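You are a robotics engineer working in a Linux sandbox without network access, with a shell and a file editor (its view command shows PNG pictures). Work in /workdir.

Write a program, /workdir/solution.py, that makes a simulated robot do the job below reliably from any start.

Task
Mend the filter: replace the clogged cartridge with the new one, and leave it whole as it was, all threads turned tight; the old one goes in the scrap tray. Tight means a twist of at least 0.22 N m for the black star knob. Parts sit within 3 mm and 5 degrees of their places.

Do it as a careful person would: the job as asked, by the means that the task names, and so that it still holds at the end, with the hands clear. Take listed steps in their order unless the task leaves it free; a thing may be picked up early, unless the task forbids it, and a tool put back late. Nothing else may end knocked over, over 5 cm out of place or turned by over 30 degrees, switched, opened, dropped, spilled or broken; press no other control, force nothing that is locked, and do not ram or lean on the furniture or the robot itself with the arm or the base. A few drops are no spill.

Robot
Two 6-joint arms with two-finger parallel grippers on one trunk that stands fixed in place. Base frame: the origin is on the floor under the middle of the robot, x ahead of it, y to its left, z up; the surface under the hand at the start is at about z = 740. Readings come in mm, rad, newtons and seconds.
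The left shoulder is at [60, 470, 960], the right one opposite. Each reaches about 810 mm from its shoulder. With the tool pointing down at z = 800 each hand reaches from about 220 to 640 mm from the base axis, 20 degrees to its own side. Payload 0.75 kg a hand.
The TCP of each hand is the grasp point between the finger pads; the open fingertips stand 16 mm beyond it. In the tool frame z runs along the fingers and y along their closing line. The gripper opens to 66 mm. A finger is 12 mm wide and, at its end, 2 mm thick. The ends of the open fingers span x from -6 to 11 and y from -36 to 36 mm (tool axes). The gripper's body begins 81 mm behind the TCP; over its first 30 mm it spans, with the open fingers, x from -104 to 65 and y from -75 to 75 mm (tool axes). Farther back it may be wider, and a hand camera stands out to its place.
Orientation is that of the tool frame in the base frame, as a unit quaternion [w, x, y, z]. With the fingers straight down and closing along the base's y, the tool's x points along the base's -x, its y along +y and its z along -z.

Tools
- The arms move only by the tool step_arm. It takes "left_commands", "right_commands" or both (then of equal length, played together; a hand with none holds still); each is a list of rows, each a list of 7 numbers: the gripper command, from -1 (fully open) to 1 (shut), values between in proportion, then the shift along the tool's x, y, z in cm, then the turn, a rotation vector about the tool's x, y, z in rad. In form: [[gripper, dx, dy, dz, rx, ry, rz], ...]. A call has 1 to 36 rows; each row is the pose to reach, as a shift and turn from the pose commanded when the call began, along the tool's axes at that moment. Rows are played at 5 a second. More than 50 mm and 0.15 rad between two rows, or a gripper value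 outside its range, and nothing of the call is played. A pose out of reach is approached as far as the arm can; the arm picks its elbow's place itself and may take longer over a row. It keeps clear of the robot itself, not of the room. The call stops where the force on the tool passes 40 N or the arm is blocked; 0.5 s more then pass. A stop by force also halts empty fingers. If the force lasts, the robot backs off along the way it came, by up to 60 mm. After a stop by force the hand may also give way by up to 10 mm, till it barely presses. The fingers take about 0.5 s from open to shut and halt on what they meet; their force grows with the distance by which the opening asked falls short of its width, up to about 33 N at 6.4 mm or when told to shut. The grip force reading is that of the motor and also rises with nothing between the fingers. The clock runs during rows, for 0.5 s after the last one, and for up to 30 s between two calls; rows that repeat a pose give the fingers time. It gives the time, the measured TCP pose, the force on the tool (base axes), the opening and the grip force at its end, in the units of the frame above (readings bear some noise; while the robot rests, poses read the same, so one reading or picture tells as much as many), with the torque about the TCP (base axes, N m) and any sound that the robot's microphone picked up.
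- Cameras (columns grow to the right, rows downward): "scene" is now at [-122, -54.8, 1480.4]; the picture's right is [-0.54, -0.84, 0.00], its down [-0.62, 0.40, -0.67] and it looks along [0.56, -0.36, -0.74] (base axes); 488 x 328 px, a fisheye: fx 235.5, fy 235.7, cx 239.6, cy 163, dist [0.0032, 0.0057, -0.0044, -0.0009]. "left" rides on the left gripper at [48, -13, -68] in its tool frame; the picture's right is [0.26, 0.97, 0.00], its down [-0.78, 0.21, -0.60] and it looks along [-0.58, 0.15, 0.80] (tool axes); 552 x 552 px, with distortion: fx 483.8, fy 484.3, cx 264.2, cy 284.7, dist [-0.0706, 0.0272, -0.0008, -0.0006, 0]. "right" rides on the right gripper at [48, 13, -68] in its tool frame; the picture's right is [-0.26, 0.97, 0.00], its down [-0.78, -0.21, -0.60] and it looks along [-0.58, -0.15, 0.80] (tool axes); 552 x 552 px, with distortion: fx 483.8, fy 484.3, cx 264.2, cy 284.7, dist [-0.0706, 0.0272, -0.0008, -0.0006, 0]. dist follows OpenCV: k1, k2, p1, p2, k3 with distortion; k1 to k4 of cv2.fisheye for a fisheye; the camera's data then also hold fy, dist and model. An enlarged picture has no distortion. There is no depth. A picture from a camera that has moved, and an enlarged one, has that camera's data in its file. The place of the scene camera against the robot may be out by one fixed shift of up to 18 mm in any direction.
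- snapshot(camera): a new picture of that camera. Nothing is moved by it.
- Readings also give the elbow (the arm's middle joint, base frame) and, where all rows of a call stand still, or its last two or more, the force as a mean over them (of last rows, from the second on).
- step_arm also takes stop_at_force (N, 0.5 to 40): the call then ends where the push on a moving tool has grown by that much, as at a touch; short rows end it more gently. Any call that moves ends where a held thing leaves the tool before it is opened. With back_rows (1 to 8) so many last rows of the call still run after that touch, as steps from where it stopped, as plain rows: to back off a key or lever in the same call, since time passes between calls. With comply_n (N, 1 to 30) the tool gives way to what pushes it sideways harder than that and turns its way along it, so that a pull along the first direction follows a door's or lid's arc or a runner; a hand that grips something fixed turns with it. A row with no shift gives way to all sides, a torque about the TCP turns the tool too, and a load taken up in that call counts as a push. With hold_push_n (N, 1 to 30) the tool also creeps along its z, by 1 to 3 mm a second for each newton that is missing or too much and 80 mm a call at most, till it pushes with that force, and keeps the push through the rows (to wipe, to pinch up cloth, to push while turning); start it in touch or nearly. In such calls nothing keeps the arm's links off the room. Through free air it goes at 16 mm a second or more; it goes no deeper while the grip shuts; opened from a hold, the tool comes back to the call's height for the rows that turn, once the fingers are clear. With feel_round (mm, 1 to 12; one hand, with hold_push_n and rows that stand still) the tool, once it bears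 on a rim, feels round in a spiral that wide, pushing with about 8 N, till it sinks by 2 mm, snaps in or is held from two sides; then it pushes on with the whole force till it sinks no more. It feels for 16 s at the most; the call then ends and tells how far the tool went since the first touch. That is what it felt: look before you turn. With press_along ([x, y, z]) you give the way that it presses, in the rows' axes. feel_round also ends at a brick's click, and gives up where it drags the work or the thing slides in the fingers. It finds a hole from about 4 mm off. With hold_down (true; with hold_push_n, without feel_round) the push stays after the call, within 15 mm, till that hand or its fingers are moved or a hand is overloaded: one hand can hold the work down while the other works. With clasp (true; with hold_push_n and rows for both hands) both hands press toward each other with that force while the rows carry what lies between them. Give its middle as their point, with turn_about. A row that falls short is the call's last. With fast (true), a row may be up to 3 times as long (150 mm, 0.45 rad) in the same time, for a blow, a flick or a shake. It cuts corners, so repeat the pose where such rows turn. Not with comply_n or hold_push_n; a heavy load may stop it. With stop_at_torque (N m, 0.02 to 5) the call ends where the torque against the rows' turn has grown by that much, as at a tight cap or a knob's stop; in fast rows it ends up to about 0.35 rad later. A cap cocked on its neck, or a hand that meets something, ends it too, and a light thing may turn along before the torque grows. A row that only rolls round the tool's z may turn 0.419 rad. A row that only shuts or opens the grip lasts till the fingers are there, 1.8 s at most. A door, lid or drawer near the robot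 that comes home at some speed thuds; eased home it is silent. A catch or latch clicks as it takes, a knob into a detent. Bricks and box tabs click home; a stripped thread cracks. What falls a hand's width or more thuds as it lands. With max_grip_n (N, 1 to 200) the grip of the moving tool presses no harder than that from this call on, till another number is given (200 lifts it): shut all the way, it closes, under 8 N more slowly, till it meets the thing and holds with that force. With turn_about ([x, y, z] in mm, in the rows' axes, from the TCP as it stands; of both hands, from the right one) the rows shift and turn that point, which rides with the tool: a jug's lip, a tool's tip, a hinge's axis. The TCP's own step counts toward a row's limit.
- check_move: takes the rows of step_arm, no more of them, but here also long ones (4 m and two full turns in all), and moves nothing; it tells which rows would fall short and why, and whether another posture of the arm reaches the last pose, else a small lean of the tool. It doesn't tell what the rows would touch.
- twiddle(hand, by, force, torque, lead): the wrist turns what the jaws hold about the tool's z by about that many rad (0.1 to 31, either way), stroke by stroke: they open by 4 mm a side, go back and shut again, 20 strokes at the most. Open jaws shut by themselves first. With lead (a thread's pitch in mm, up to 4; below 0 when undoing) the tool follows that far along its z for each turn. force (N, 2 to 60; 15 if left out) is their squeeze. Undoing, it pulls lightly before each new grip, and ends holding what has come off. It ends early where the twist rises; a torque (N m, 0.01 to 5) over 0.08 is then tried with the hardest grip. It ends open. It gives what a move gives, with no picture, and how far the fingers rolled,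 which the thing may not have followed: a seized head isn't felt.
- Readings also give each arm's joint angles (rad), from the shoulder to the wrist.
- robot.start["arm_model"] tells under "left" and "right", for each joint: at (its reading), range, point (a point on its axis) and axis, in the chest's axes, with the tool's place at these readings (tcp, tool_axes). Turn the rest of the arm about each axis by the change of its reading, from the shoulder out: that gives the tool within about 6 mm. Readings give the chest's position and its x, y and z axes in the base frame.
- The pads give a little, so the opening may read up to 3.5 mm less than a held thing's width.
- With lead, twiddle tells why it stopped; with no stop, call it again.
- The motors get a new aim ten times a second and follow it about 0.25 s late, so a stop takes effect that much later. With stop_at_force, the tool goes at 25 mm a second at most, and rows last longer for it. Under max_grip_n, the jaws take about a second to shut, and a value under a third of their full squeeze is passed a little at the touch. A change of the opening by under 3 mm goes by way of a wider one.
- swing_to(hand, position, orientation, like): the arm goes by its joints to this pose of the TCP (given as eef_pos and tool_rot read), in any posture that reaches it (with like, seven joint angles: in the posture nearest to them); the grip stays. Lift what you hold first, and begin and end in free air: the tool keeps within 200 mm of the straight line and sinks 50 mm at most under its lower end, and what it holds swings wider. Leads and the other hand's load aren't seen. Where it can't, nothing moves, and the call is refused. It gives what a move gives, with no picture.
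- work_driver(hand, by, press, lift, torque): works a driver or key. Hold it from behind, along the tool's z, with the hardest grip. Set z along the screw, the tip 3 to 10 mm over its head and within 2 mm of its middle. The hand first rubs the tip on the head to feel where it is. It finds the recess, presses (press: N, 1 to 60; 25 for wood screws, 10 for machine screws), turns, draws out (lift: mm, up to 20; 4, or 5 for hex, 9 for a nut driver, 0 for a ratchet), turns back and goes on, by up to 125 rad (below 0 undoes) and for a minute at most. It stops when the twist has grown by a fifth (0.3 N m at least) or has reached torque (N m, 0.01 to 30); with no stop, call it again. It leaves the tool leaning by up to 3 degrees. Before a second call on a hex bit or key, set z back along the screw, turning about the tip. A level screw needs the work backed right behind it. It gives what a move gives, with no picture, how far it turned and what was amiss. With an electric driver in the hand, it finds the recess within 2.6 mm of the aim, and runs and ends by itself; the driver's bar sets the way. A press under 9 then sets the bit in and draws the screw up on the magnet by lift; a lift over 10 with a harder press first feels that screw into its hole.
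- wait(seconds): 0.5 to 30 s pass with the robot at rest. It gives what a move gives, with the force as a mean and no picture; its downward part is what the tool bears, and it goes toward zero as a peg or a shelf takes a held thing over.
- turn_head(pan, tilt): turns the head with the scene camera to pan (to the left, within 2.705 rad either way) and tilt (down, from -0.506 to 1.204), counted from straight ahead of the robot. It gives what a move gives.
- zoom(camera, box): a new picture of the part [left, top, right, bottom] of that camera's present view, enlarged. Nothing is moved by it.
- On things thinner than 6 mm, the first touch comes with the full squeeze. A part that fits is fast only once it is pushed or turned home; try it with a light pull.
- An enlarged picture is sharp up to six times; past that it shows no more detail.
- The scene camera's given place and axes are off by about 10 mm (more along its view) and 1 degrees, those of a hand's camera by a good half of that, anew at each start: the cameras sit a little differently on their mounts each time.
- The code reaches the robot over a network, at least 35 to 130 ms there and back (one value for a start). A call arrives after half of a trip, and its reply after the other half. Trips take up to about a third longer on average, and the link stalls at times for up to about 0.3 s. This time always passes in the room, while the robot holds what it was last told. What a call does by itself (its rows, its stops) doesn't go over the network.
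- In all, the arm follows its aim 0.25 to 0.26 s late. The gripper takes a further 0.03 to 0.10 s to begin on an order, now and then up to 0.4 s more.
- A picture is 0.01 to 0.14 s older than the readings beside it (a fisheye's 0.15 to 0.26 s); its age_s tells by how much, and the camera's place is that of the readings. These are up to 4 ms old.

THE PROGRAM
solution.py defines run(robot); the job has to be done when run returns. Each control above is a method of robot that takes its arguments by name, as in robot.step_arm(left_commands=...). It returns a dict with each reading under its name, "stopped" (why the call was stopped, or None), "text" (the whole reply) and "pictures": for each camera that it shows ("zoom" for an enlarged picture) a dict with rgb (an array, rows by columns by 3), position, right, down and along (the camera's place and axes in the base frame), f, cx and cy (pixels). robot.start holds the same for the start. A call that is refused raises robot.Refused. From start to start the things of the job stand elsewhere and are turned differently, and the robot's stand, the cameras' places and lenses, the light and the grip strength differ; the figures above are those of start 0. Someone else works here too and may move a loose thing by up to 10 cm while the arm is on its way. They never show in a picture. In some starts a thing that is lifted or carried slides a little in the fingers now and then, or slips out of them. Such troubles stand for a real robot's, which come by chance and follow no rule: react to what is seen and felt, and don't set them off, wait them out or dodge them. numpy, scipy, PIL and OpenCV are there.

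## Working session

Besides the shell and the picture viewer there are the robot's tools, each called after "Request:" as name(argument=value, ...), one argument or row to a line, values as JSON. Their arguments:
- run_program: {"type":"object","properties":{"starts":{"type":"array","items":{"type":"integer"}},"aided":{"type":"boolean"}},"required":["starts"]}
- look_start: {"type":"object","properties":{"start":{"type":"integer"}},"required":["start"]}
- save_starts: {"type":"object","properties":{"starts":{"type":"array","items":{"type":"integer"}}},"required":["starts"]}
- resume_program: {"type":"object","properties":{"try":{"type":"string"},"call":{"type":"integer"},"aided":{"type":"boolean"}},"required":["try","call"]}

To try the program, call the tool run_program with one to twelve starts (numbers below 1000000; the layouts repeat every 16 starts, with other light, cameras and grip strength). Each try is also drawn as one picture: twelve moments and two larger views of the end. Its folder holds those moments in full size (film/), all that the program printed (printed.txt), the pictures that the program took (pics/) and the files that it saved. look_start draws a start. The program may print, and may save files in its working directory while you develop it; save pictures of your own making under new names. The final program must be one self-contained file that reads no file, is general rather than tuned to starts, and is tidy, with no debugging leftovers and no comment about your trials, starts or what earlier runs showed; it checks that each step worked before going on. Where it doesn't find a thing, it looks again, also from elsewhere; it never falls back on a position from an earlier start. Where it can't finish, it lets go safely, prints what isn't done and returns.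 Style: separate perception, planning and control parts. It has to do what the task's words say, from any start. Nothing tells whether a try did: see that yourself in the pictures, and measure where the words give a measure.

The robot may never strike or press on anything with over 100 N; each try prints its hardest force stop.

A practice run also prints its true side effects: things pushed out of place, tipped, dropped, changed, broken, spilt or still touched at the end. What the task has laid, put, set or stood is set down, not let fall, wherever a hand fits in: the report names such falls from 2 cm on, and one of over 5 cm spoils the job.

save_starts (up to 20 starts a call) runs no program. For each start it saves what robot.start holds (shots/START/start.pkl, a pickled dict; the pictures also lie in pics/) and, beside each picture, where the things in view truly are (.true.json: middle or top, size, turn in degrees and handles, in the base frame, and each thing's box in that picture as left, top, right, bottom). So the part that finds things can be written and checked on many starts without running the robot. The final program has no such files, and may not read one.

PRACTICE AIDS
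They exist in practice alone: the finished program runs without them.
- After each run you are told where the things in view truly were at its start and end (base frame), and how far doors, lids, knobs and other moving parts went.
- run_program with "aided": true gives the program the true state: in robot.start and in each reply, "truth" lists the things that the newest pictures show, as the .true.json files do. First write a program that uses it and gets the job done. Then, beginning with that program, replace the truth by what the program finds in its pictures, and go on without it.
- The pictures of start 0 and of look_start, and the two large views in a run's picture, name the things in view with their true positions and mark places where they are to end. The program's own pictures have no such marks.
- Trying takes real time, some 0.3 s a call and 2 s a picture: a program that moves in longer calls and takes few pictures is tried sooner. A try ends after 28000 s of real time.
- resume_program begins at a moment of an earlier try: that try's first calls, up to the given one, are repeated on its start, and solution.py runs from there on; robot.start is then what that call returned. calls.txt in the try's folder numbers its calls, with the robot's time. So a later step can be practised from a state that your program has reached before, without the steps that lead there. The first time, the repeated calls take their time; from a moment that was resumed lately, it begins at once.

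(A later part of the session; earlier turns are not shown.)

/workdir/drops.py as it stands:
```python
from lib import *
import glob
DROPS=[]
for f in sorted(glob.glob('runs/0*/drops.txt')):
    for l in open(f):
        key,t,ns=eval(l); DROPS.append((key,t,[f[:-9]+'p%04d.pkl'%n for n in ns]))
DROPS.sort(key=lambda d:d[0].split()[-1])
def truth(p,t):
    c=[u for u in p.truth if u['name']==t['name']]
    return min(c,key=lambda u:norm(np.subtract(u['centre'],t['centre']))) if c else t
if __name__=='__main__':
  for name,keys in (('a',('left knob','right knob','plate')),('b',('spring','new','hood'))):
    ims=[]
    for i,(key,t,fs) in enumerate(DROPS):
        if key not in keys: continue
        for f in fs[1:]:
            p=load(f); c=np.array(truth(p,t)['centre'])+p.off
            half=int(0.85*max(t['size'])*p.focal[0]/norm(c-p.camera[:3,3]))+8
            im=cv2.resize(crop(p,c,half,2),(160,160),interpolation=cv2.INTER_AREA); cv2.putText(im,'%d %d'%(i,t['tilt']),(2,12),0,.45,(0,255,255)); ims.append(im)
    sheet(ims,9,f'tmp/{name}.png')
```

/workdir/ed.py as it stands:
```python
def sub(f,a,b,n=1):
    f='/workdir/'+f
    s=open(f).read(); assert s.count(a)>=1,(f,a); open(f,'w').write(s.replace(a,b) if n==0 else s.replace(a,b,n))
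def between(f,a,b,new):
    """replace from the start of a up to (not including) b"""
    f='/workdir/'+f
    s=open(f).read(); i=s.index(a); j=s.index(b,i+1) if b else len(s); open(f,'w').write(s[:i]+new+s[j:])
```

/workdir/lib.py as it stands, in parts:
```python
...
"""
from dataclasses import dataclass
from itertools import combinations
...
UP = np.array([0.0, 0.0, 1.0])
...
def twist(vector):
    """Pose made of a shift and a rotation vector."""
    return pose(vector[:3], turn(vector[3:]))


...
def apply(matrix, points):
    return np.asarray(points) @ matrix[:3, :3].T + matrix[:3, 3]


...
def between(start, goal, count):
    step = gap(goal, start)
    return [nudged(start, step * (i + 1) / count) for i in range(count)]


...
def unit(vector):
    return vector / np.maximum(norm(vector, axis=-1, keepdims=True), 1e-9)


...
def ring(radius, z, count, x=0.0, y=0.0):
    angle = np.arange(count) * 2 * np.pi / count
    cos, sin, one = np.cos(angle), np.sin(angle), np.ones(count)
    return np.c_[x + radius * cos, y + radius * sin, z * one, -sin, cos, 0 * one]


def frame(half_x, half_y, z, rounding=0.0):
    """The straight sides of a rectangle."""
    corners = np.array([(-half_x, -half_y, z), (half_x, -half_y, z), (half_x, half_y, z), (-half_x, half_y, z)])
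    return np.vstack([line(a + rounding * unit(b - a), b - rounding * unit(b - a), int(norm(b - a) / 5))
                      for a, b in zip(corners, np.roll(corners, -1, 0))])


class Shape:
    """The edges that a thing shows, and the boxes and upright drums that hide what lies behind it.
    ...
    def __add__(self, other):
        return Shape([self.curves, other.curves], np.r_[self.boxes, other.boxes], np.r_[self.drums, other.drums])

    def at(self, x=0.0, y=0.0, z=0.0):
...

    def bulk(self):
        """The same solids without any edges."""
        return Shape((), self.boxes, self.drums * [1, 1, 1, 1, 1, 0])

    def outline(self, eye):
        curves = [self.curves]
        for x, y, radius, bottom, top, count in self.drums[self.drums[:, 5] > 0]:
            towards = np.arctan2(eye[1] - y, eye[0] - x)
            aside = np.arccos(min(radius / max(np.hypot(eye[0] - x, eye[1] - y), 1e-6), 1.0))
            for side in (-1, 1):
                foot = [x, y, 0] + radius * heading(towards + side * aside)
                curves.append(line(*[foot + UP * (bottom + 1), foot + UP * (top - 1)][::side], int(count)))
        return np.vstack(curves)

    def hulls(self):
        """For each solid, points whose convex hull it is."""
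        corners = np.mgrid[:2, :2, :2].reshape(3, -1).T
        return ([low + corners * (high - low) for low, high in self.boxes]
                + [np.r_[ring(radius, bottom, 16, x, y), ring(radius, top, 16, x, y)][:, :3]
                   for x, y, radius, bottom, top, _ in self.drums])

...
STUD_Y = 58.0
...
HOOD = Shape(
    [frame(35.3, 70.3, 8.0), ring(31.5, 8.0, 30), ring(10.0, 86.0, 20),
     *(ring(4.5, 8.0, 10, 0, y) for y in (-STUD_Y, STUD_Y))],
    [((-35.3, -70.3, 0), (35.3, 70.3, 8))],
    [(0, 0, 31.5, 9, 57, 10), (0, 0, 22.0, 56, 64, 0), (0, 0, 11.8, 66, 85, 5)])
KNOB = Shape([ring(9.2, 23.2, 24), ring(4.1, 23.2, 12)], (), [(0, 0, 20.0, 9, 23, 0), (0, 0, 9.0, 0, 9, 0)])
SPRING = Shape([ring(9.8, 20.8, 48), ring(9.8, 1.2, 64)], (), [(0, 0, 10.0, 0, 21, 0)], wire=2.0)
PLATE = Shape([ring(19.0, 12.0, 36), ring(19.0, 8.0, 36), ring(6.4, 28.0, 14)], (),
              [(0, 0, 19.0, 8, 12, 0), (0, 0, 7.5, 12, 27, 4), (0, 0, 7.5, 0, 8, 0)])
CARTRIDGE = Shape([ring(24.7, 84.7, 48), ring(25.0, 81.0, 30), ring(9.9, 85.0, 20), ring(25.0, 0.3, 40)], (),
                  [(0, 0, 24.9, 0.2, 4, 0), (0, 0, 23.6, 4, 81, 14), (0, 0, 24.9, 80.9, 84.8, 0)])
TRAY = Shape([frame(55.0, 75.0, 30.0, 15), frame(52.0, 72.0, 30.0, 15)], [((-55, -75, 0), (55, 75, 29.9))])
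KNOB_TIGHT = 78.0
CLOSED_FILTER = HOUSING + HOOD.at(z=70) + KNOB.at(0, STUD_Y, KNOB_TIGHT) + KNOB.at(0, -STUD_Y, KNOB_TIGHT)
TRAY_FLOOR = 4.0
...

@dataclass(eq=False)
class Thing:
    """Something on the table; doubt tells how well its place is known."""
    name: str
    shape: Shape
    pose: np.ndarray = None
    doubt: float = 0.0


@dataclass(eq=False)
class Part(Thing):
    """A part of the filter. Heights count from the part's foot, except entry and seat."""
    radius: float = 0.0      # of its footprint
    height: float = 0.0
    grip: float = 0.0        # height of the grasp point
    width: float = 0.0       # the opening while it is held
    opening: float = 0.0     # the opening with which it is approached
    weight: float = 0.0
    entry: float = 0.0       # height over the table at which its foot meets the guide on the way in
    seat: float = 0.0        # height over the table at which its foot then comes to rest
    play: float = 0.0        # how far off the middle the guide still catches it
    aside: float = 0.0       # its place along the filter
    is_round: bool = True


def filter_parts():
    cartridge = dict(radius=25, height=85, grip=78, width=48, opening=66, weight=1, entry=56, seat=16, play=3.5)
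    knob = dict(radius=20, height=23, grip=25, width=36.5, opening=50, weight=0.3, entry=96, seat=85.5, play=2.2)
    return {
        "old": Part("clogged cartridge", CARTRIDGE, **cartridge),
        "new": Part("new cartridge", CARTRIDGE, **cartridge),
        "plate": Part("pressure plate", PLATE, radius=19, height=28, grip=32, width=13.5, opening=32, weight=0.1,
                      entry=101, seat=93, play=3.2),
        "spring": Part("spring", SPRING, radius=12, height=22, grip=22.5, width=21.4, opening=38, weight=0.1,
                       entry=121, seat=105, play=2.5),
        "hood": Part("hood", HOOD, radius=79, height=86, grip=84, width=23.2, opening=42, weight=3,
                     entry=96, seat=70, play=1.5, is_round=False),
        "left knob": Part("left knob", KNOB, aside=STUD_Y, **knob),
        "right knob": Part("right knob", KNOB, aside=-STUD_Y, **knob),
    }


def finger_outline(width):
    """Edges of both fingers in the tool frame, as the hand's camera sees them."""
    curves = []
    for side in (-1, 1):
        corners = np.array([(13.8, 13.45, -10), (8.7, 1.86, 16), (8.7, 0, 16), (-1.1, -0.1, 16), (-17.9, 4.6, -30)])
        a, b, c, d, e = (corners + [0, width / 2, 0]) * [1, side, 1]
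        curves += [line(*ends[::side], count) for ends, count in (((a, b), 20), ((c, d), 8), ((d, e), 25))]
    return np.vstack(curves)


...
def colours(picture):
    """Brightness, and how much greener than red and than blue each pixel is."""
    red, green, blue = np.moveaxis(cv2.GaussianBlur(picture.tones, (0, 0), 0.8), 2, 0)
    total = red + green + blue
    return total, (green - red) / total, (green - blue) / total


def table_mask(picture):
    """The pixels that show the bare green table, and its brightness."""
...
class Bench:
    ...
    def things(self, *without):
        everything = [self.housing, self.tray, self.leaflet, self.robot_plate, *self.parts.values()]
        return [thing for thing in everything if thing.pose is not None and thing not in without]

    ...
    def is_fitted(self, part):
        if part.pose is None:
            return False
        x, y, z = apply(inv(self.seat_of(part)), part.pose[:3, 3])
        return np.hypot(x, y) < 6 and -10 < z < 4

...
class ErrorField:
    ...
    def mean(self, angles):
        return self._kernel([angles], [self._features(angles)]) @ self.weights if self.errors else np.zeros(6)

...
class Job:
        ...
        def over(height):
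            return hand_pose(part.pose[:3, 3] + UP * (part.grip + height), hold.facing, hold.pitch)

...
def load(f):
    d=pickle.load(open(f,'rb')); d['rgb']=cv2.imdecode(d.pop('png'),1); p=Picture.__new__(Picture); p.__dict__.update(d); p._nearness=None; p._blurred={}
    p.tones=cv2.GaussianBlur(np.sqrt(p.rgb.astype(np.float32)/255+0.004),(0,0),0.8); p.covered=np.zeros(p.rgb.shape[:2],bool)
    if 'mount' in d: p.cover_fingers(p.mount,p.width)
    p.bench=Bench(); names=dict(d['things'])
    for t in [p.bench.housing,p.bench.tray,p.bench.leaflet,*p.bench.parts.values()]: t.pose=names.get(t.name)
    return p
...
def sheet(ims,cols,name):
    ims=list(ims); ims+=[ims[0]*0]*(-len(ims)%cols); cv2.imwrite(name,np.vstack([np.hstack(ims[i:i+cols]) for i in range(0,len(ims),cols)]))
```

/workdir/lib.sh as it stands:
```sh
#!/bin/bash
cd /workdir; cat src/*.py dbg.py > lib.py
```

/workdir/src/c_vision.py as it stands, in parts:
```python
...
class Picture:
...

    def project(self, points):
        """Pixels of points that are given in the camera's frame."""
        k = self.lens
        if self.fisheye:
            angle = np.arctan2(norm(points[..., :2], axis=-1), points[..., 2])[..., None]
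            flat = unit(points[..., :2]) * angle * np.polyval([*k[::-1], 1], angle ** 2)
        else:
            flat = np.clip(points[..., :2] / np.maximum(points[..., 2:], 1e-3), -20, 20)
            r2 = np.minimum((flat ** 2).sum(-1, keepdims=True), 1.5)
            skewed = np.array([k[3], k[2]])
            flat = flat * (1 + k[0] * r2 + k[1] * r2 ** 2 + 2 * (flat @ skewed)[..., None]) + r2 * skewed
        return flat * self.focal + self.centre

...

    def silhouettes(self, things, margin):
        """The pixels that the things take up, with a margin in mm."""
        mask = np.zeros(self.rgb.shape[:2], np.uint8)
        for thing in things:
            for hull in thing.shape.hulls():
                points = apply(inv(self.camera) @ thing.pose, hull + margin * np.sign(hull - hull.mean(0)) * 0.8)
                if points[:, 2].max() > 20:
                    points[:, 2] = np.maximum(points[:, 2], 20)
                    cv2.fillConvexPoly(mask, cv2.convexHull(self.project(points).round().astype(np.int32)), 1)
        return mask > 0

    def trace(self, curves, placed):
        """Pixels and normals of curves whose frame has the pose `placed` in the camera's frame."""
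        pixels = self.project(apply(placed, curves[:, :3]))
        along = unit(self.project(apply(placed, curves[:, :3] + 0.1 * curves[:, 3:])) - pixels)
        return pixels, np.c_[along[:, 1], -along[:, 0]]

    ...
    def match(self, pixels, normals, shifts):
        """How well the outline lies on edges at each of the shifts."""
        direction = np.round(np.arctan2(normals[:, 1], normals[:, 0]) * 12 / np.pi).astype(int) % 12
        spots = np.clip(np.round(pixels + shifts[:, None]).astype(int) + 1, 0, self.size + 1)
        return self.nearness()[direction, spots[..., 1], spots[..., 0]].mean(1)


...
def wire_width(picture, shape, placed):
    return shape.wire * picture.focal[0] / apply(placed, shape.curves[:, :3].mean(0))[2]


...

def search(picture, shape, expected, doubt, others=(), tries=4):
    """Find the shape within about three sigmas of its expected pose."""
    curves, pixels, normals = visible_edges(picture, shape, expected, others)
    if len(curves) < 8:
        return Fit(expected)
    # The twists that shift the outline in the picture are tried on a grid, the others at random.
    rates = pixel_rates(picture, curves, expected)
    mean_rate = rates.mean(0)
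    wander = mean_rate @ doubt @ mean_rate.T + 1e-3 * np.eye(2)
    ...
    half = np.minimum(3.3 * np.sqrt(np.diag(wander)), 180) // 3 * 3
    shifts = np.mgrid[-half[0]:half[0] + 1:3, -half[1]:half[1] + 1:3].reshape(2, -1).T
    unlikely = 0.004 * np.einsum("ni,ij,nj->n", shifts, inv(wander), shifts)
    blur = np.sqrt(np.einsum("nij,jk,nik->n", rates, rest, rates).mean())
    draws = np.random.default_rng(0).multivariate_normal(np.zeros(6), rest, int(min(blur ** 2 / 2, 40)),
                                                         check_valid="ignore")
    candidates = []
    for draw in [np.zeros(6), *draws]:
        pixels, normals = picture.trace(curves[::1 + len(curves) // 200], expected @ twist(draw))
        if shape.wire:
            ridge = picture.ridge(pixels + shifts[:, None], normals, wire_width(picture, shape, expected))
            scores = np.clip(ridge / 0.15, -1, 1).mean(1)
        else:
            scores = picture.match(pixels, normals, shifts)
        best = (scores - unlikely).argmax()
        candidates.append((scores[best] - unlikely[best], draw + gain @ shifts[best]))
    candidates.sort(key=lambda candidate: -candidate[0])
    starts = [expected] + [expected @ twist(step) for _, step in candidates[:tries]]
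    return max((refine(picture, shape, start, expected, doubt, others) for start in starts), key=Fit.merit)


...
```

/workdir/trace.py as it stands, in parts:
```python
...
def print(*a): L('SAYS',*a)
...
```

```bash
cd /workdir && ./lib.sh && python drops.py && python -c "
from drops import *
for i,(k,t,f) in enumerate(DROPS): print(i,k,t['centre'],t['tilt'],t['yaw'],t['size'],f[0])
print(DROPS[0][1])
"
```

```text
0 hood [380.0, -177.0, 783.0] 0 15.0 [142.0, 72.0, 86.0] runs/028_start9/p0284.pkl
1 hood [339.0, -317.0, 775.0] 127 -142.0 [142.0, 72.0, 86.0] runs/029_start9/p0295.pkl
2 hood [533.0, -239.0, 783.0] 0 -91.0 [142.0, 72.0, 86.0] runs/030_start10/p0285.pkl
3 hood [296.0, 280.0, 775.0] 128 -82.0 [142.0, 72.0, 86.0] runs/032_start14/p0265.pkl
4 hood [333.0, 243.0, 783.0] 0 1.0 [142.0, 72.0, 86.0] runs/033_start22/p0305.pkl
5 left knob [504.0, -64.0, 755.0] 42 -61.0 [38.0, 37.0, 23.0] runs/028_start9/p0197.pkl
6 right knob [253.0, 91.0, 752.0] 180 20.0 [38.0, 37.0, 23.0] runs/028_start9/p0218.pkl
7 left knob [604.0, 146.0, 752.0] 180 -57.0 [38.0, 37.0, 23.0] runs/029_start9/p0199.pkl
8 right knob [211.0, 54.0, 755.0] 39 -132.0 [38.0, 37.0, 23.0] runs/029_start9/p0217.pkl
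9 left knob [586.0, -529.0, 755.0] 40 163.0 [38.0, 37.0, 23.0] runs/030_start10/p0194.pkl
10 right knob [508.0, -67.0, 752.0] 0 149.0 [38.0, 37.0, 23.0] runs/030_start10/p0211.pkl
11 left knob [438.0, 115.0, 752.0] 0 49.0 [38.0, 37.0, 23.0] runs/031_start12/p0190.pkl
12 right knob [368.0, 268.0, 752.0] 180 55.0 [38.0, 37.0, 23.0] runs/031_start12/p0208.pkl
13 right knob [474.0, -74.0, 761.0] 130 -89.0 [38.0, 37.0, 23.0] runs/032_start14/p0189.pkl
14 left knob [362.0, 91.0, 752.0] 0 174.0 [38.0, 37.0, 23.0] runs/033_start22/p0212.pkl
15 right knob [459.0, -124.0, 752.0] 0 -104.0 [38.0, 37.0, 23.0] runs/033_start22/p0234.pkl
16 new [447.0, -74.0, 765.0] 90 -13.0 [50.0, 50.0, 85.0] runs/028_start9/p0267.pkl
17 new [441.0, -128.0, 786.0] 12 2.0 [50.0, 50.0, 85.0] runs/029_start9/p0278.pkl
18 new [509.0, -116.0, 782.0] 0 -18.0 [50.0, 50.0, 85.0] runs/030_start10/p0268.pkl
19 new [369.0, -126.0, 765.0] 90 -44.0 [50.0, 50.0, 85.0] runs/031_start12/p0267.pkl
20 new [325.0, -118.0, 765.0] 90 -72.0 [50.0, 50.0, 85.0] runs/032_start14/p0244.pkl
21 new [485.0, 8.0, 767.0] 94 2.0 [50.0, 50.0, 85.0] runs/033_start22/p0287.pkl
22 plate [365.0, -46.0, 799.0] 59 43.0 [38.0, 38.0, 28.0] runs/029_start9/p0239.pkl
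23 plate [296.0, 151.0, 754.0] 0 99.0 [38.0, 38.0, 28.0] runs/030_start10/p0228.pkl
24 plate [479.0, 224.0, 758.0] 0 132.0 [38.0, 38.0, 28.0] runs/031_start12/p0226.pkl
25 plate [390.0, -107.0, 754.0] 0 -96.0 [38.0, 38.0, 28.0] runs/032_start14/p0207.pkl
26 plate [491.0, -57.0, 754.0] 0 -133.0 [38.0, 38.0, 28.0] runs/033_start22/p0251.pkl
27 spring [613.0, 121.0, 751.0] 90 -155.0 [23.0, 23.0, 22.0] runs/028_start9/p0247.pkl
28 spring [420.0, 113.0, 751.0] 0 -35.0 [23.0, 23.0, 22.0] runs/029_start9/p0256.pkl
29 spring [327.0, 145.0, 751.0] 90 -172.0 [23.0, 23.0, 22.0] runs/030_start10/p0249.pkl
30 spring [444.0, -74.0, 751.0] 90 -9.0 [23.0, 23.0, 22.0] runs/031_start12/p0248.pkl
31 spring [390.0, 18.0, 821.0] 180 -3.0 [23.0, 23.0, 22.0] runs/033_start22/p0268.pkl
{'name': 'filter hood', 'centre': [380.0, -177.0, 783.0], 'size': [142.0, 72.0, 86.0], 'yaw': 15.0, 'tilt': 0, 'foot_top_z': [740.0, 826.0]}
```

View /workdir/tmp/a.png

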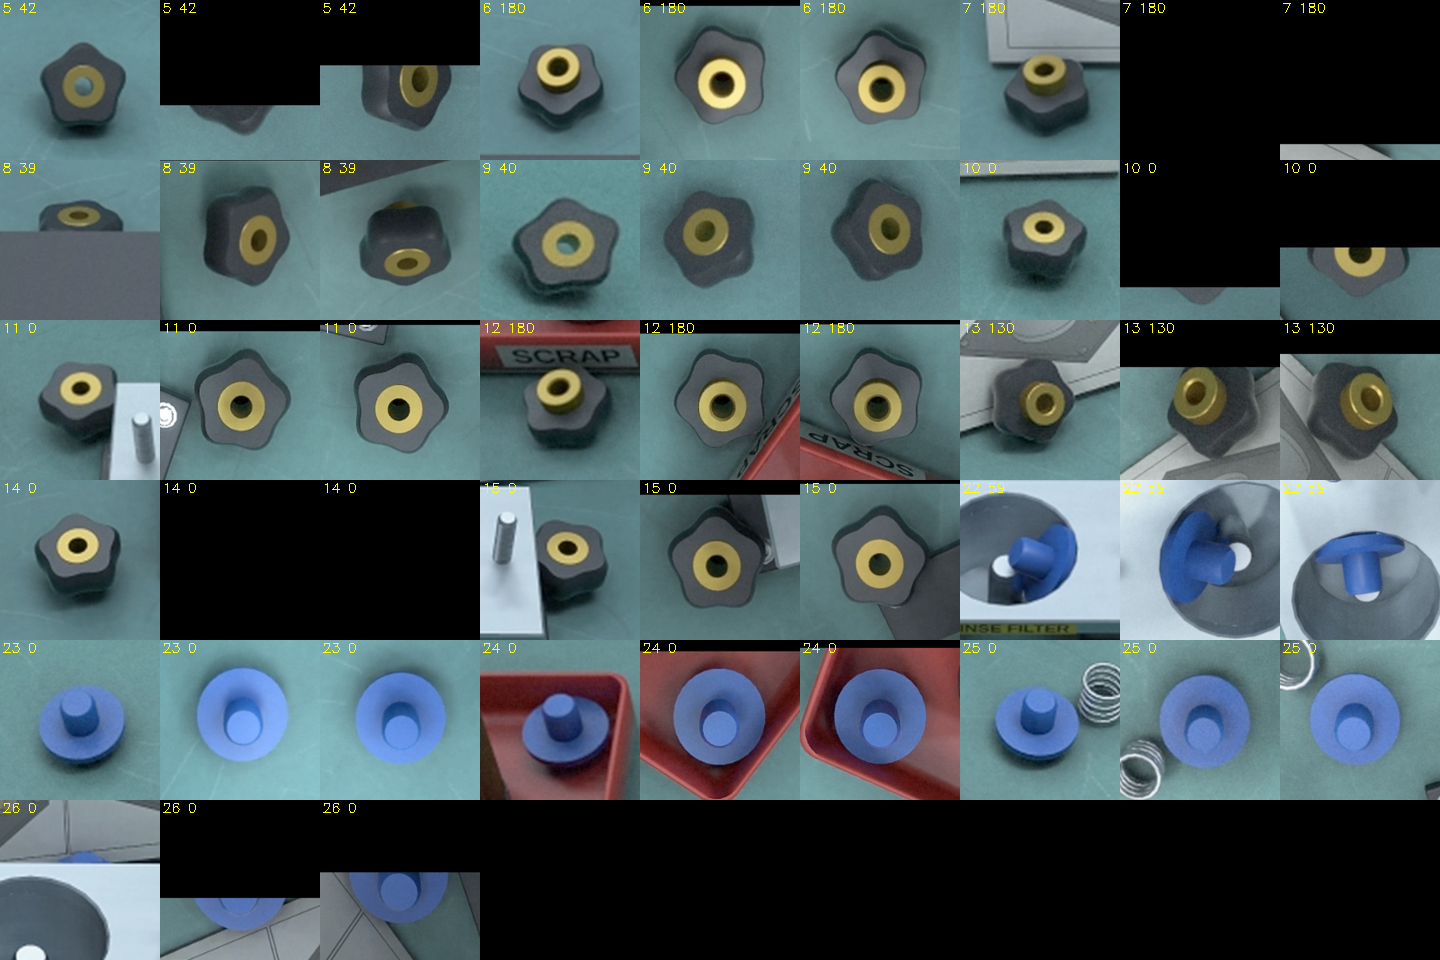

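View /workdir/tmp/b.png

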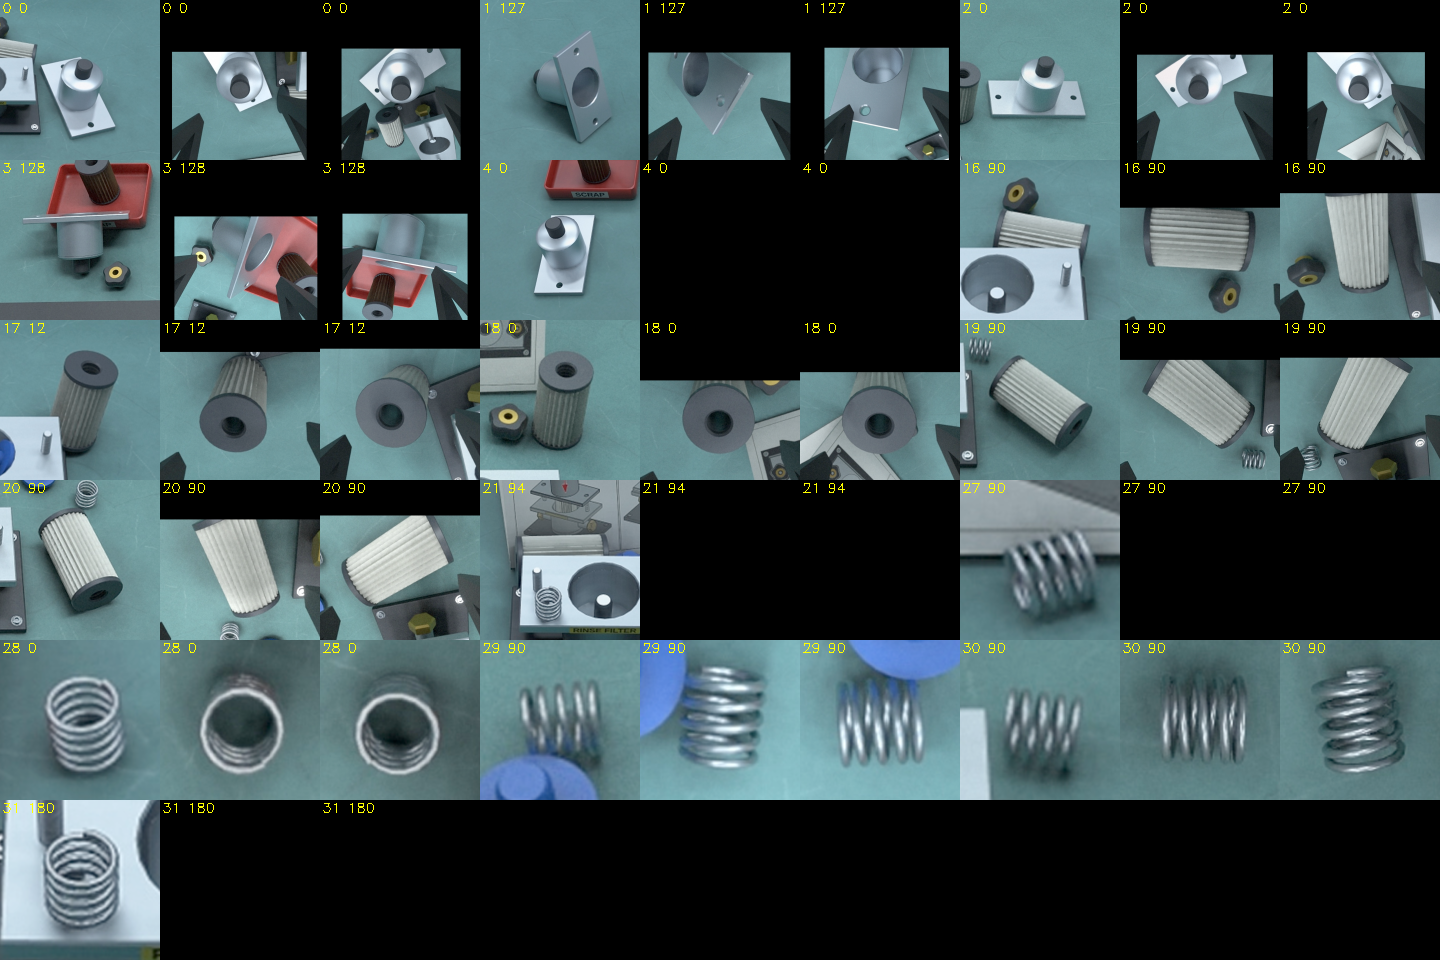

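```bash
cd /workdir
cat > t8.py <<'E'
from drops import *
def masks(p):
    total,r,b=colours(p); table,light=table_mask(p)
    grey=p.tones.mean(2)
    brass=(b>0.035)&(r>-0.08)&(r<0.02); blue=b<-0.06
    return total/light,r,b,table,brass,blue
ims=[]
for i,j in ((0,0),(21,1),(31,0),(3,1),(3,3),(13,3),(20,3),(17,3),(24,2)):
    p=load(DROPS[i][2][j]); t,r,b,table,brass,blue=masks(p)
    f=lambda m:cv2.resize(m,(300,300),interpolation=cv2.INTER_AREA)
    cm=lambda x,s:cv2.applyColorMap(np.clip(128+x/s*128,0,255).astype(np.uint8),cv2.COLORMAP_JET)
    m=np.zeros_like(p.rgb); m[table]=(0,120,0); m[brass]=(0,255,255); m[blue]=(255,0,0)
    ims+=[f(p.rgb[:,:,::-1].copy()),f(m),f(cm(b,0.08))]
sheet(ims,6,'tmp/a.png')
E
python t8.py
```

```text
(no output)
```

View /workdir/tmp/a.png

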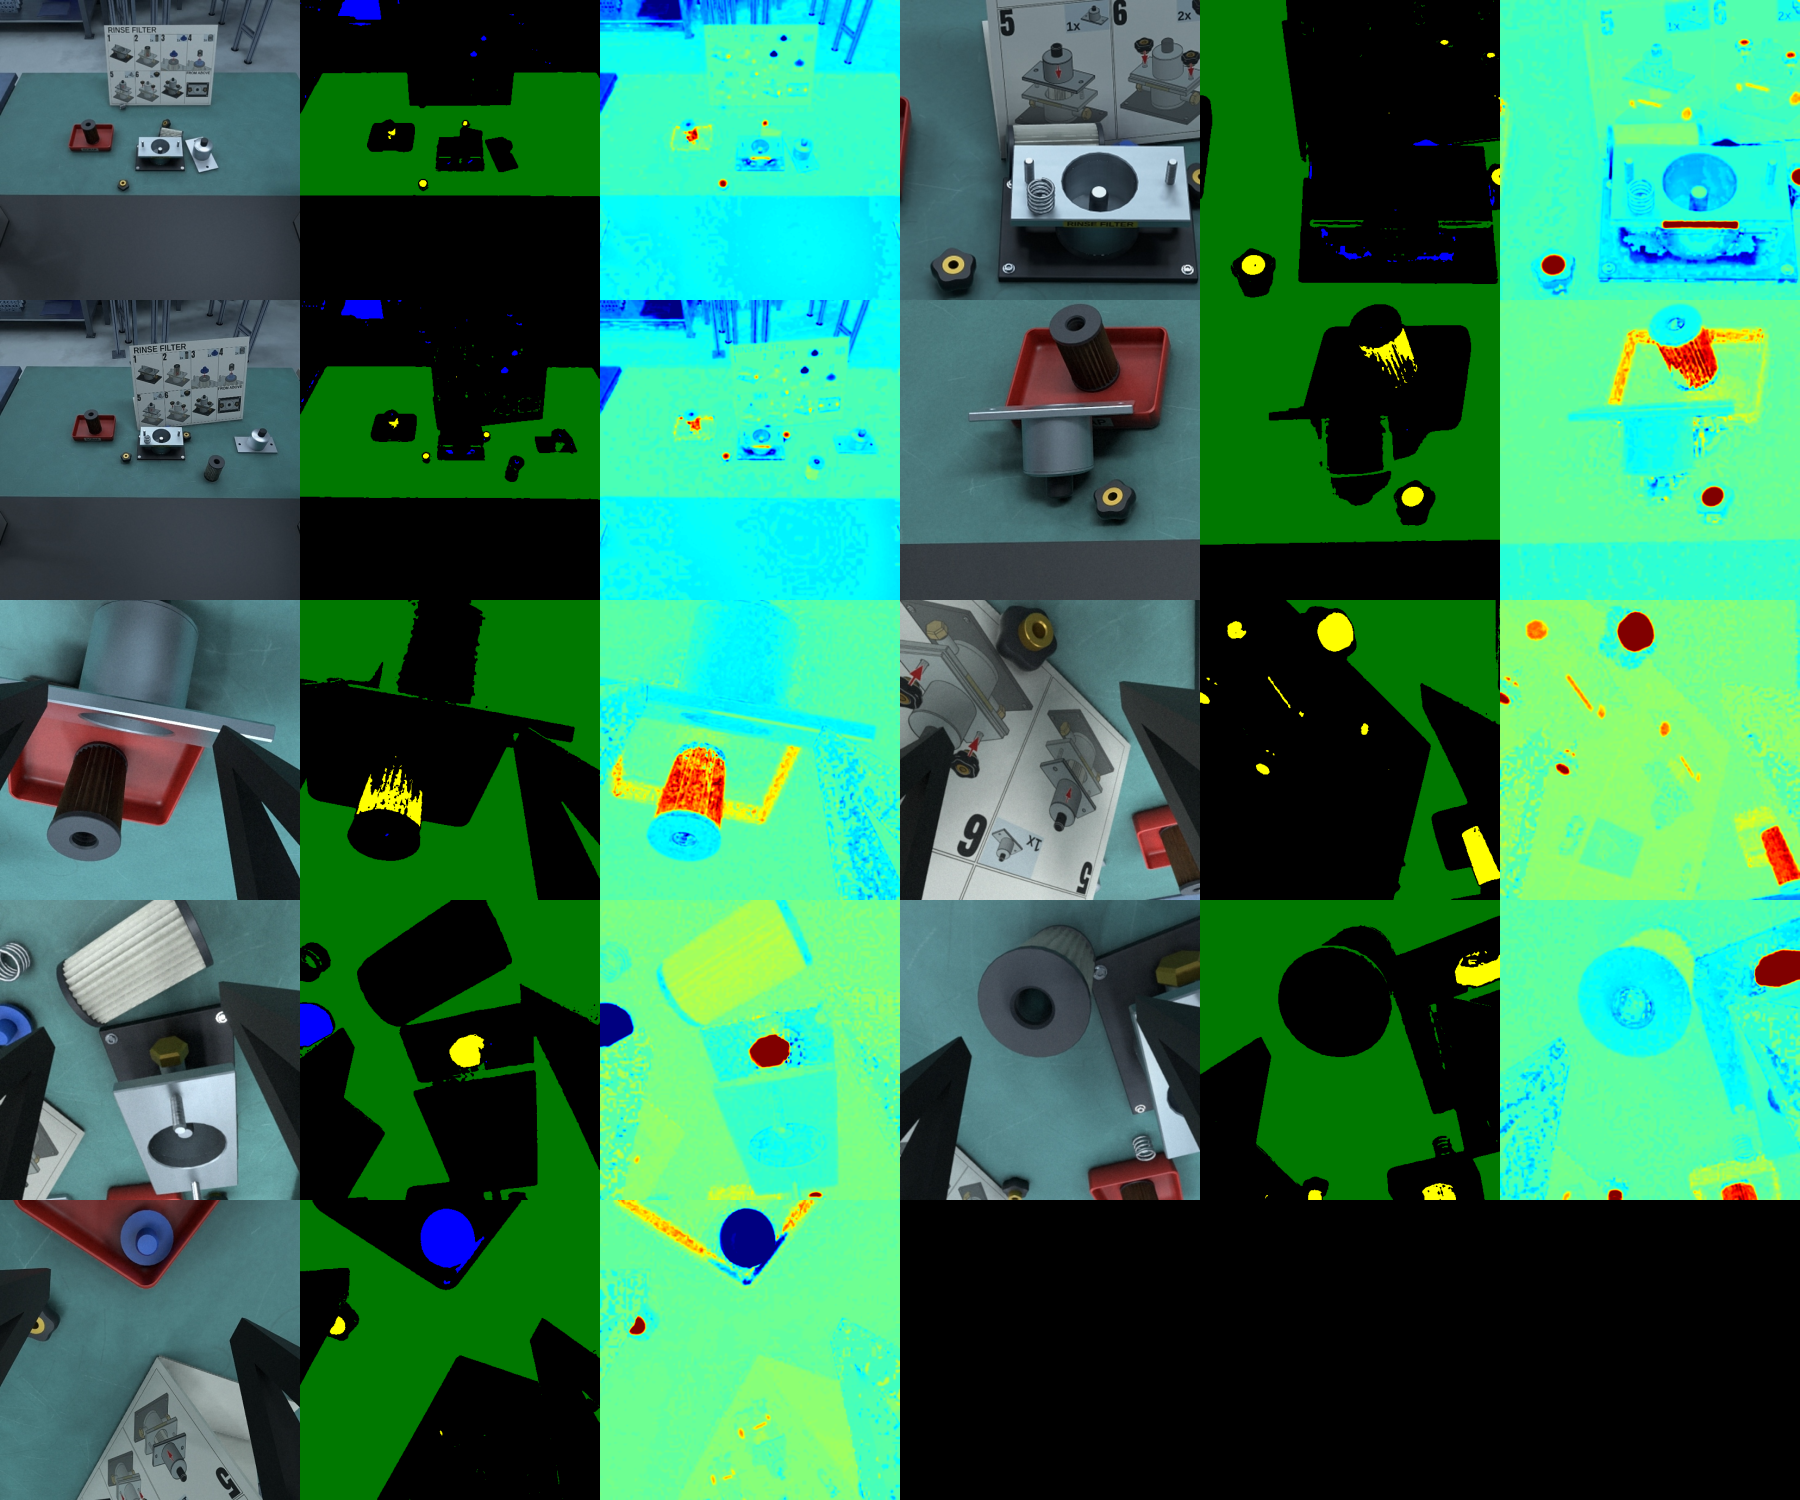

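```bash
cd /workdir && cp -r src keep/src_v1 && cat > e1.py <<'E'
from ed import *
f='src/b_shapes.py'
sub(f,'''def frame(half_x''','''def star(middle, depth, z, count):
    """A five-lobed outline whose radius swings by depth about middle."""
    angle = np.arange(count) * 2 * np.pi / count
    radius, slope = middle + depth * np.cos(5 * angle), -5 * depth * np.sin(5 * angle)
    outward, onward = ring(1, 0, count)[:, :3], ring(1, 0, count)[:, 3:]
    return np.c_[outward * radius[:, None] + UP * z, unit(outward * slope[:, None] + onward * radius[:, None])]


def frame(half_x''')
sub(f,'''        return Shape([self.curves, other.curves], np.r_[self.boxes, other.boxes], np.r_[self.drums, other.drums])
''','''        return Shape([self.curves, other.curves], np.r_[self.boxes, other.boxes], np.r_[self.drums, other.drums],
                     self.wire)
''')
between(f,'    def bulk(self)','    def outline','')
sub(f,'''TRAY = Shape([frame(55.0, 75.0, 30.0, 15), frame(52.0, 72.0, 30.0, 15)], [((-55, -75, 0), (55, 75, 29.9))])
''','''TRAY = Shape((), [((-55, -75, 0), (55, 75, 4)), ((-55, -75, 0), (-52, 75, 30)), ((52, -75, 0), (55, 75, 30)),
                  ((-55, -75, 0), (55, -72, 30)), ((-55, 72, 0), (55, 75, 30))])
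''')
sub(f,'''KNOB_TIGHT = 78.0
''','''# The edges that tell how a part lies when it may have fallen over.
WHOLE_HOOD = HOOD + Shape([frame(35.3, 70.3, 0.0), ring(28.5, 0.0, 30),
                           *(ring(4.5, 0.0, 10, 0, y) for y in (-STUD_Y, STUD_Y))])
WHOLE_KNOB = Shape(
    [KNOB.curves, ring(8.8, 0.0, 24), ring(4.1, 0.0, 12), ring(9.1, 8.8, 24), star(17.6, 1.7, 22.0, 45),
     star(17.6, 1.7, 10.0, 45)], (),
    [(0, 0, 9.0, 0, 9, 3), (0, 0, 15.6, 9, 23, 0), *((x, y, 6.0, 9.5, 22.5, 2) for x, y in ring(13.2, 0, 5)[:, :2])])
WHOLE_SPRING = Shape([ring(9.8, z, 24) for z in np.linspace(1.2, 20.8, 5)], (), [(0, 0, 9.7, 0, 22, 0)], wire=2.0)
WHOLE_PLATE = PLATE + Shape([ring(7.0, 0.0, 14)], (), [(0, 0, 7.5, 0, 8, 2)])
WHOLE_CARTRIDGE = CARTRIDGE + Shape([ring(25.0, 4.0, 30), ring(9.9, 0.0, 20)])
KNOB_TIGHT = 78.0
''')
between(f,'@dataclass(eq=False)\nclass Part','def finger_outline','''@dataclass(eq=False)
class Part(Thing):
    """A part of the filter. Heights count from the part's foot, except entry and seat."""
    radius: float = 0.0      # of its footprint
    height: float = 0.0
    grip: float = 0.0        # height of the grasp point
    width: float = 0.0       # the opening while it is held
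    opening: float = 0.0     # the opening with which it is approached
    weight: float = 0.0
    entry: float = 0.0       # height over the table at which its foot meets the guide on the way in
    seat: float = 0.0        # height over the table at which its foot then comes to rest
    play: float = 0.0        # how far off the middle the guide still catches it
    aside: float = 0.0       # its place along the filter
    is_round: bool = True
    whole: Shape = None      # its edges from all sides
    spins: tuple = (0,)      # turns about its axis, in degrees, in which those differ
    tint: str = ""           # the colour by which it is known
    tinted: tuple = ()       # the drums that have this colour
    rests: tuple = (0,)      # tilts, in degrees, at which it stays on the table
    reversible: bool = False
    waists: tuple = ()       # (height, width) at which it can be taken when it has fallen

    def middle(self):
        return apply(self.pose, UP * self.height / 2)

    def size(self):
        return np.hypot(2 * self.radius, self.height)


def filter_parts():
    cartridge = dict(radius=25, height=85, grip=78, width=48, opening=66, weight=1, entry=56, seat=16, play=3.5,
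                     whole=WHOLE_CARTRIDGE, tinted=[(0, 0, 23.6, 4, 81, 0)], rests=(0, 90), reversible=True,
                     waists=((68, 46),))
    knob = dict(radius=20, height=23, grip=25, width=36.5, opening=50, weight=0.3, entry=96, seat=85.5, play=2.2,
                whole=WHOLE_KNOB, spins=range(0, 72, 18), tint="brass", rests=(0, 40, 90, 180),
                tinted=[(0, 0, 9.0, 0, 9, 0), (0, 0, 9.2, 23, 23.2, 0)], waists=((16, 36.5),))
    return {
        "old": Part("clogged cartridge", CARTRIDGE, tint="brown", **cartridge),
        "new": Part("new cartridge", CARTRIDGE, tint="pale", **cartridge),
        "plate": Part("pressure plate", PLATE, radius=19, height=28, grip=32, width=13.5, opening=32, weight=0.1,
                      entry=101, seat=93, play=3.2, whole=WHOLE_PLATE, tint="blue", tinted=PLATE.drums,
                      rests=(0, 35, 128, 180), waists=((10, 37), (21, 13.5))),
        "spring": Part("spring", SPRING, radius=12, height=22, grip=22.5, width=21.4, opening=38, weight=0.1,
                       entry=121, seat=105, play=2.5, whole=WHOLE_SPRING, tint="wire",
                       tinted=[(0, 0, 10.5, 0, 22, 0)], rests=(0, 90), reversible=True, waists=((11, 21.4),)),
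        "hood": Part("hood", HOOD, radius=79, height=86, grip=84, width=23.2, opening=42, weight=3,
                     entry=96, seat=70, play=1.5, is_round=False, whole=WHOLE_HOOD, spins=range(0, 180, 15),
                     rests=(0, 128), waists=((77, 23.2),)),
        "left knob": Part("left knob", KNOB, aside=STUD_Y, **knob),
        "right knob": Part("right knob", KNOB, aside=-STUD_Y, **knob),
    }


''')
f='src/c_vision.py'
sub(f,'''    def project(self, points):''','''    def shrunk(self, factor):
        small = copy(self)
        small.tones = cv2.resize(cv2.GaussianBlur(self.tones, (0, 0), 0.7 / factor - 0.6), None, fx=factor, fy=factor)
        small.size = np.array(small.tones.shape[1::-1])
        small.focal, small.centre = self.focal * factor, (self.centre + 0.5) * factor - 0.5
        small.covered = cv2.resize(self.covered.astype(np.uint8), tuple(small.size)) > 0
        small._nearness, small._blurred = None, {}
        return small

    def project(self, points):''')
between(f,'    def silhouettes','    def trace','''    def paint(self, mask, hull, value=1):
        """Fill the pixels that the convex hull of these points takes up."""
        points = apply(inv(self.camera), hull)
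        if points[:, 2].max() > 20:
            points[:, 2] = np.maximum(points[:, 2], 20)
            cv2.fillConvexPoly(mask, cv2.convexHull(self.project(points).round().astype(np.int32)), value)

    def silhouettes(self, things, margin):
        """The pixels that the things take up, with a margin in mm."""
        mask = np.zeros(self.covered.shape, np.uint8)
        for thing in things:
            for hull in thing.shape.hulls():
                self.paint(mask, apply(thing.pose, hull + margin * np.sign(hull - hull.mean(0)) * 0.8))
        return mask > 0

''')
sub(f,'''def search(picture''','''def agreement(picture, shape, curves, placed, shifts):
    """How well the curves, shifted by each of these pixels, agree with the picture."""
    pixels, normals = picture.trace(curves, placed)
    if shape.wire:
        ridge = picture.ridge(pixels + shifts[:, None], normals, wire_width(picture, shape, placed))
        return np.clip(ridge / 0.15, -1, 1).mean(1)
    return picture.match(pixels, normals, shifts)


def search(picture''')
between(f,'        pixels, normals = picture.trace(curves[::1 +','        best = (scores','''        scores = agreement(picture, shape, curves[::1 + len(curves) // 200], expected @ twist(draw), shifts)
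''')
sub('src/a_geom.py','from dataclasses','from copy import copy\nfrom dataclasses')
E
python e1.py && ./lib.sh && cat > t8.py <<'E'
from lib import *
import glob
def painted(picture, part, where):
    eye = apply(inv(where), picture.camera[:3, 3])
    solids = [(hull, 1) for hull in part.whole.hulls()] + [(hull, 2) for hull in Shape(drums=part.tinted).hulls()]
    mask = np.zeros(picture.covered.shape, np.uint8)
    for hull, value in sorted(solids, key=lambda solid: -round(abs(solid[0][:, 2].mean() - eye[2]),2)):
        picture.paint(mask, apply(where, hull), value)
    return mask
R={}
fs=sorted(glob.glob('runs/027*/p*.pkl')+glob.glob('runs/023*/p*.pkl'))
for f in fs[::9]:
    try: p=load(f)
    except Exception: continue
    total,r,b=colours(p); table,light=table_mask(p)
    if table.sum()<500: continue
    tr,tb=np.median(r[table]),np.median(b[table])
    R.setdefault('table',[]).append([light]*3+[tr]*3+[tb]*3)
    for k,part in p.bench.parts.items():
        if part.pose is None or not part.tint or (p.bench.is_fitted(part) and not part.aside): continue
        m=(painted(p,part,part.pose)==2)&~p.covered&~p.silhouettes([t for t in p.bench.things(part) if t.name!='scrap tray'],0)
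        m=cv2.erode(m.astype(np.uint8),np.ones((5,5)))>0
        if m.sum()>150: R.setdefault(part.tint,[]).append(np.r_[np.percentile(total[m]/light,[25,50,75]),np.percentile(r[m],[25,50,75]),np.percentile(b[m]-tb,[25,50,75])])
np.set_printoptions(precision=3)
for k,v in R.items(): print(k,len(v)); print(np.percentile(v,[3,50,97],axis=0))
E
time python t8.py
```

```text
table 180
[[ 1.473  1.473  1.473  0.045  0.045  0.045 -0.018 -0.018 -0.018]
 [ 1.753  1.753  1.753  0.072  0.072  0.072 -0.006 -0.006 -0.006]
 [ 2.007  2.007  2.007  0.081  0.081  0.081  0.003  0.003  0.003]]
pale 22
[[ 0.512  0.573  0.636  0.014  0.015  0.016 -0.007 -0.001  0.007]
 [ 0.771  0.821  0.911  0.023  0.028  0.032  0.009  0.01   0.012]
 [ 0.989  1.035  1.072  0.041  0.049  0.059  0.016  0.019  0.022]]
brass 39
[[ 0.512  0.859  0.897 -0.042 -0.027 -0.025  0.091  0.098  0.106]
 [ 0.772  1.051  1.159 -0.025 -0.019 -0.017  0.112  0.117  0.137]
 [ 1.321  1.365  1.402 -0.007 -0.005 -0.004  0.126  0.131  0.179]]
blue 17
[[ 0.572  0.645  0.704  0.037  0.039  0.044 -0.173 -0.153 -0.132]
 [ 0.766  0.844  0.91   0.065  0.071  0.092 -0.133 -0.117 -0.11 ]
 [ 0.889  0.933  0.99   0.095  0.127  0.147 -0.085 -0.079 -0.077]]
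wire 16
[[ 0.678  0.808  0.986  0.018  0.028  0.044 -0.022 -0.013 -0.008]
 [ 0.82   0.953  1.085  0.026  0.04   0.056 -0.011 -0.008 -0.005]
 [ 1.011  1.198  1.357  0.04   0.049  0.068 -0.008 -0.006 -0.004]]
brown 21
[[ 0.277  0.308  0.364 -0.24  -0.139 -0.09  -0.003 -0.003  0.008]
 [ 0.434  0.464  0.506 -0.075 -0.056 -0.047  0.052  0.059  0.068]
 [ 0.906  1.18   1.199 -0.015  0.032  0.039  0.068  0.076  0.087]]
real	0m4.941s
user	0m4.786s
sys	0m0.167s
```

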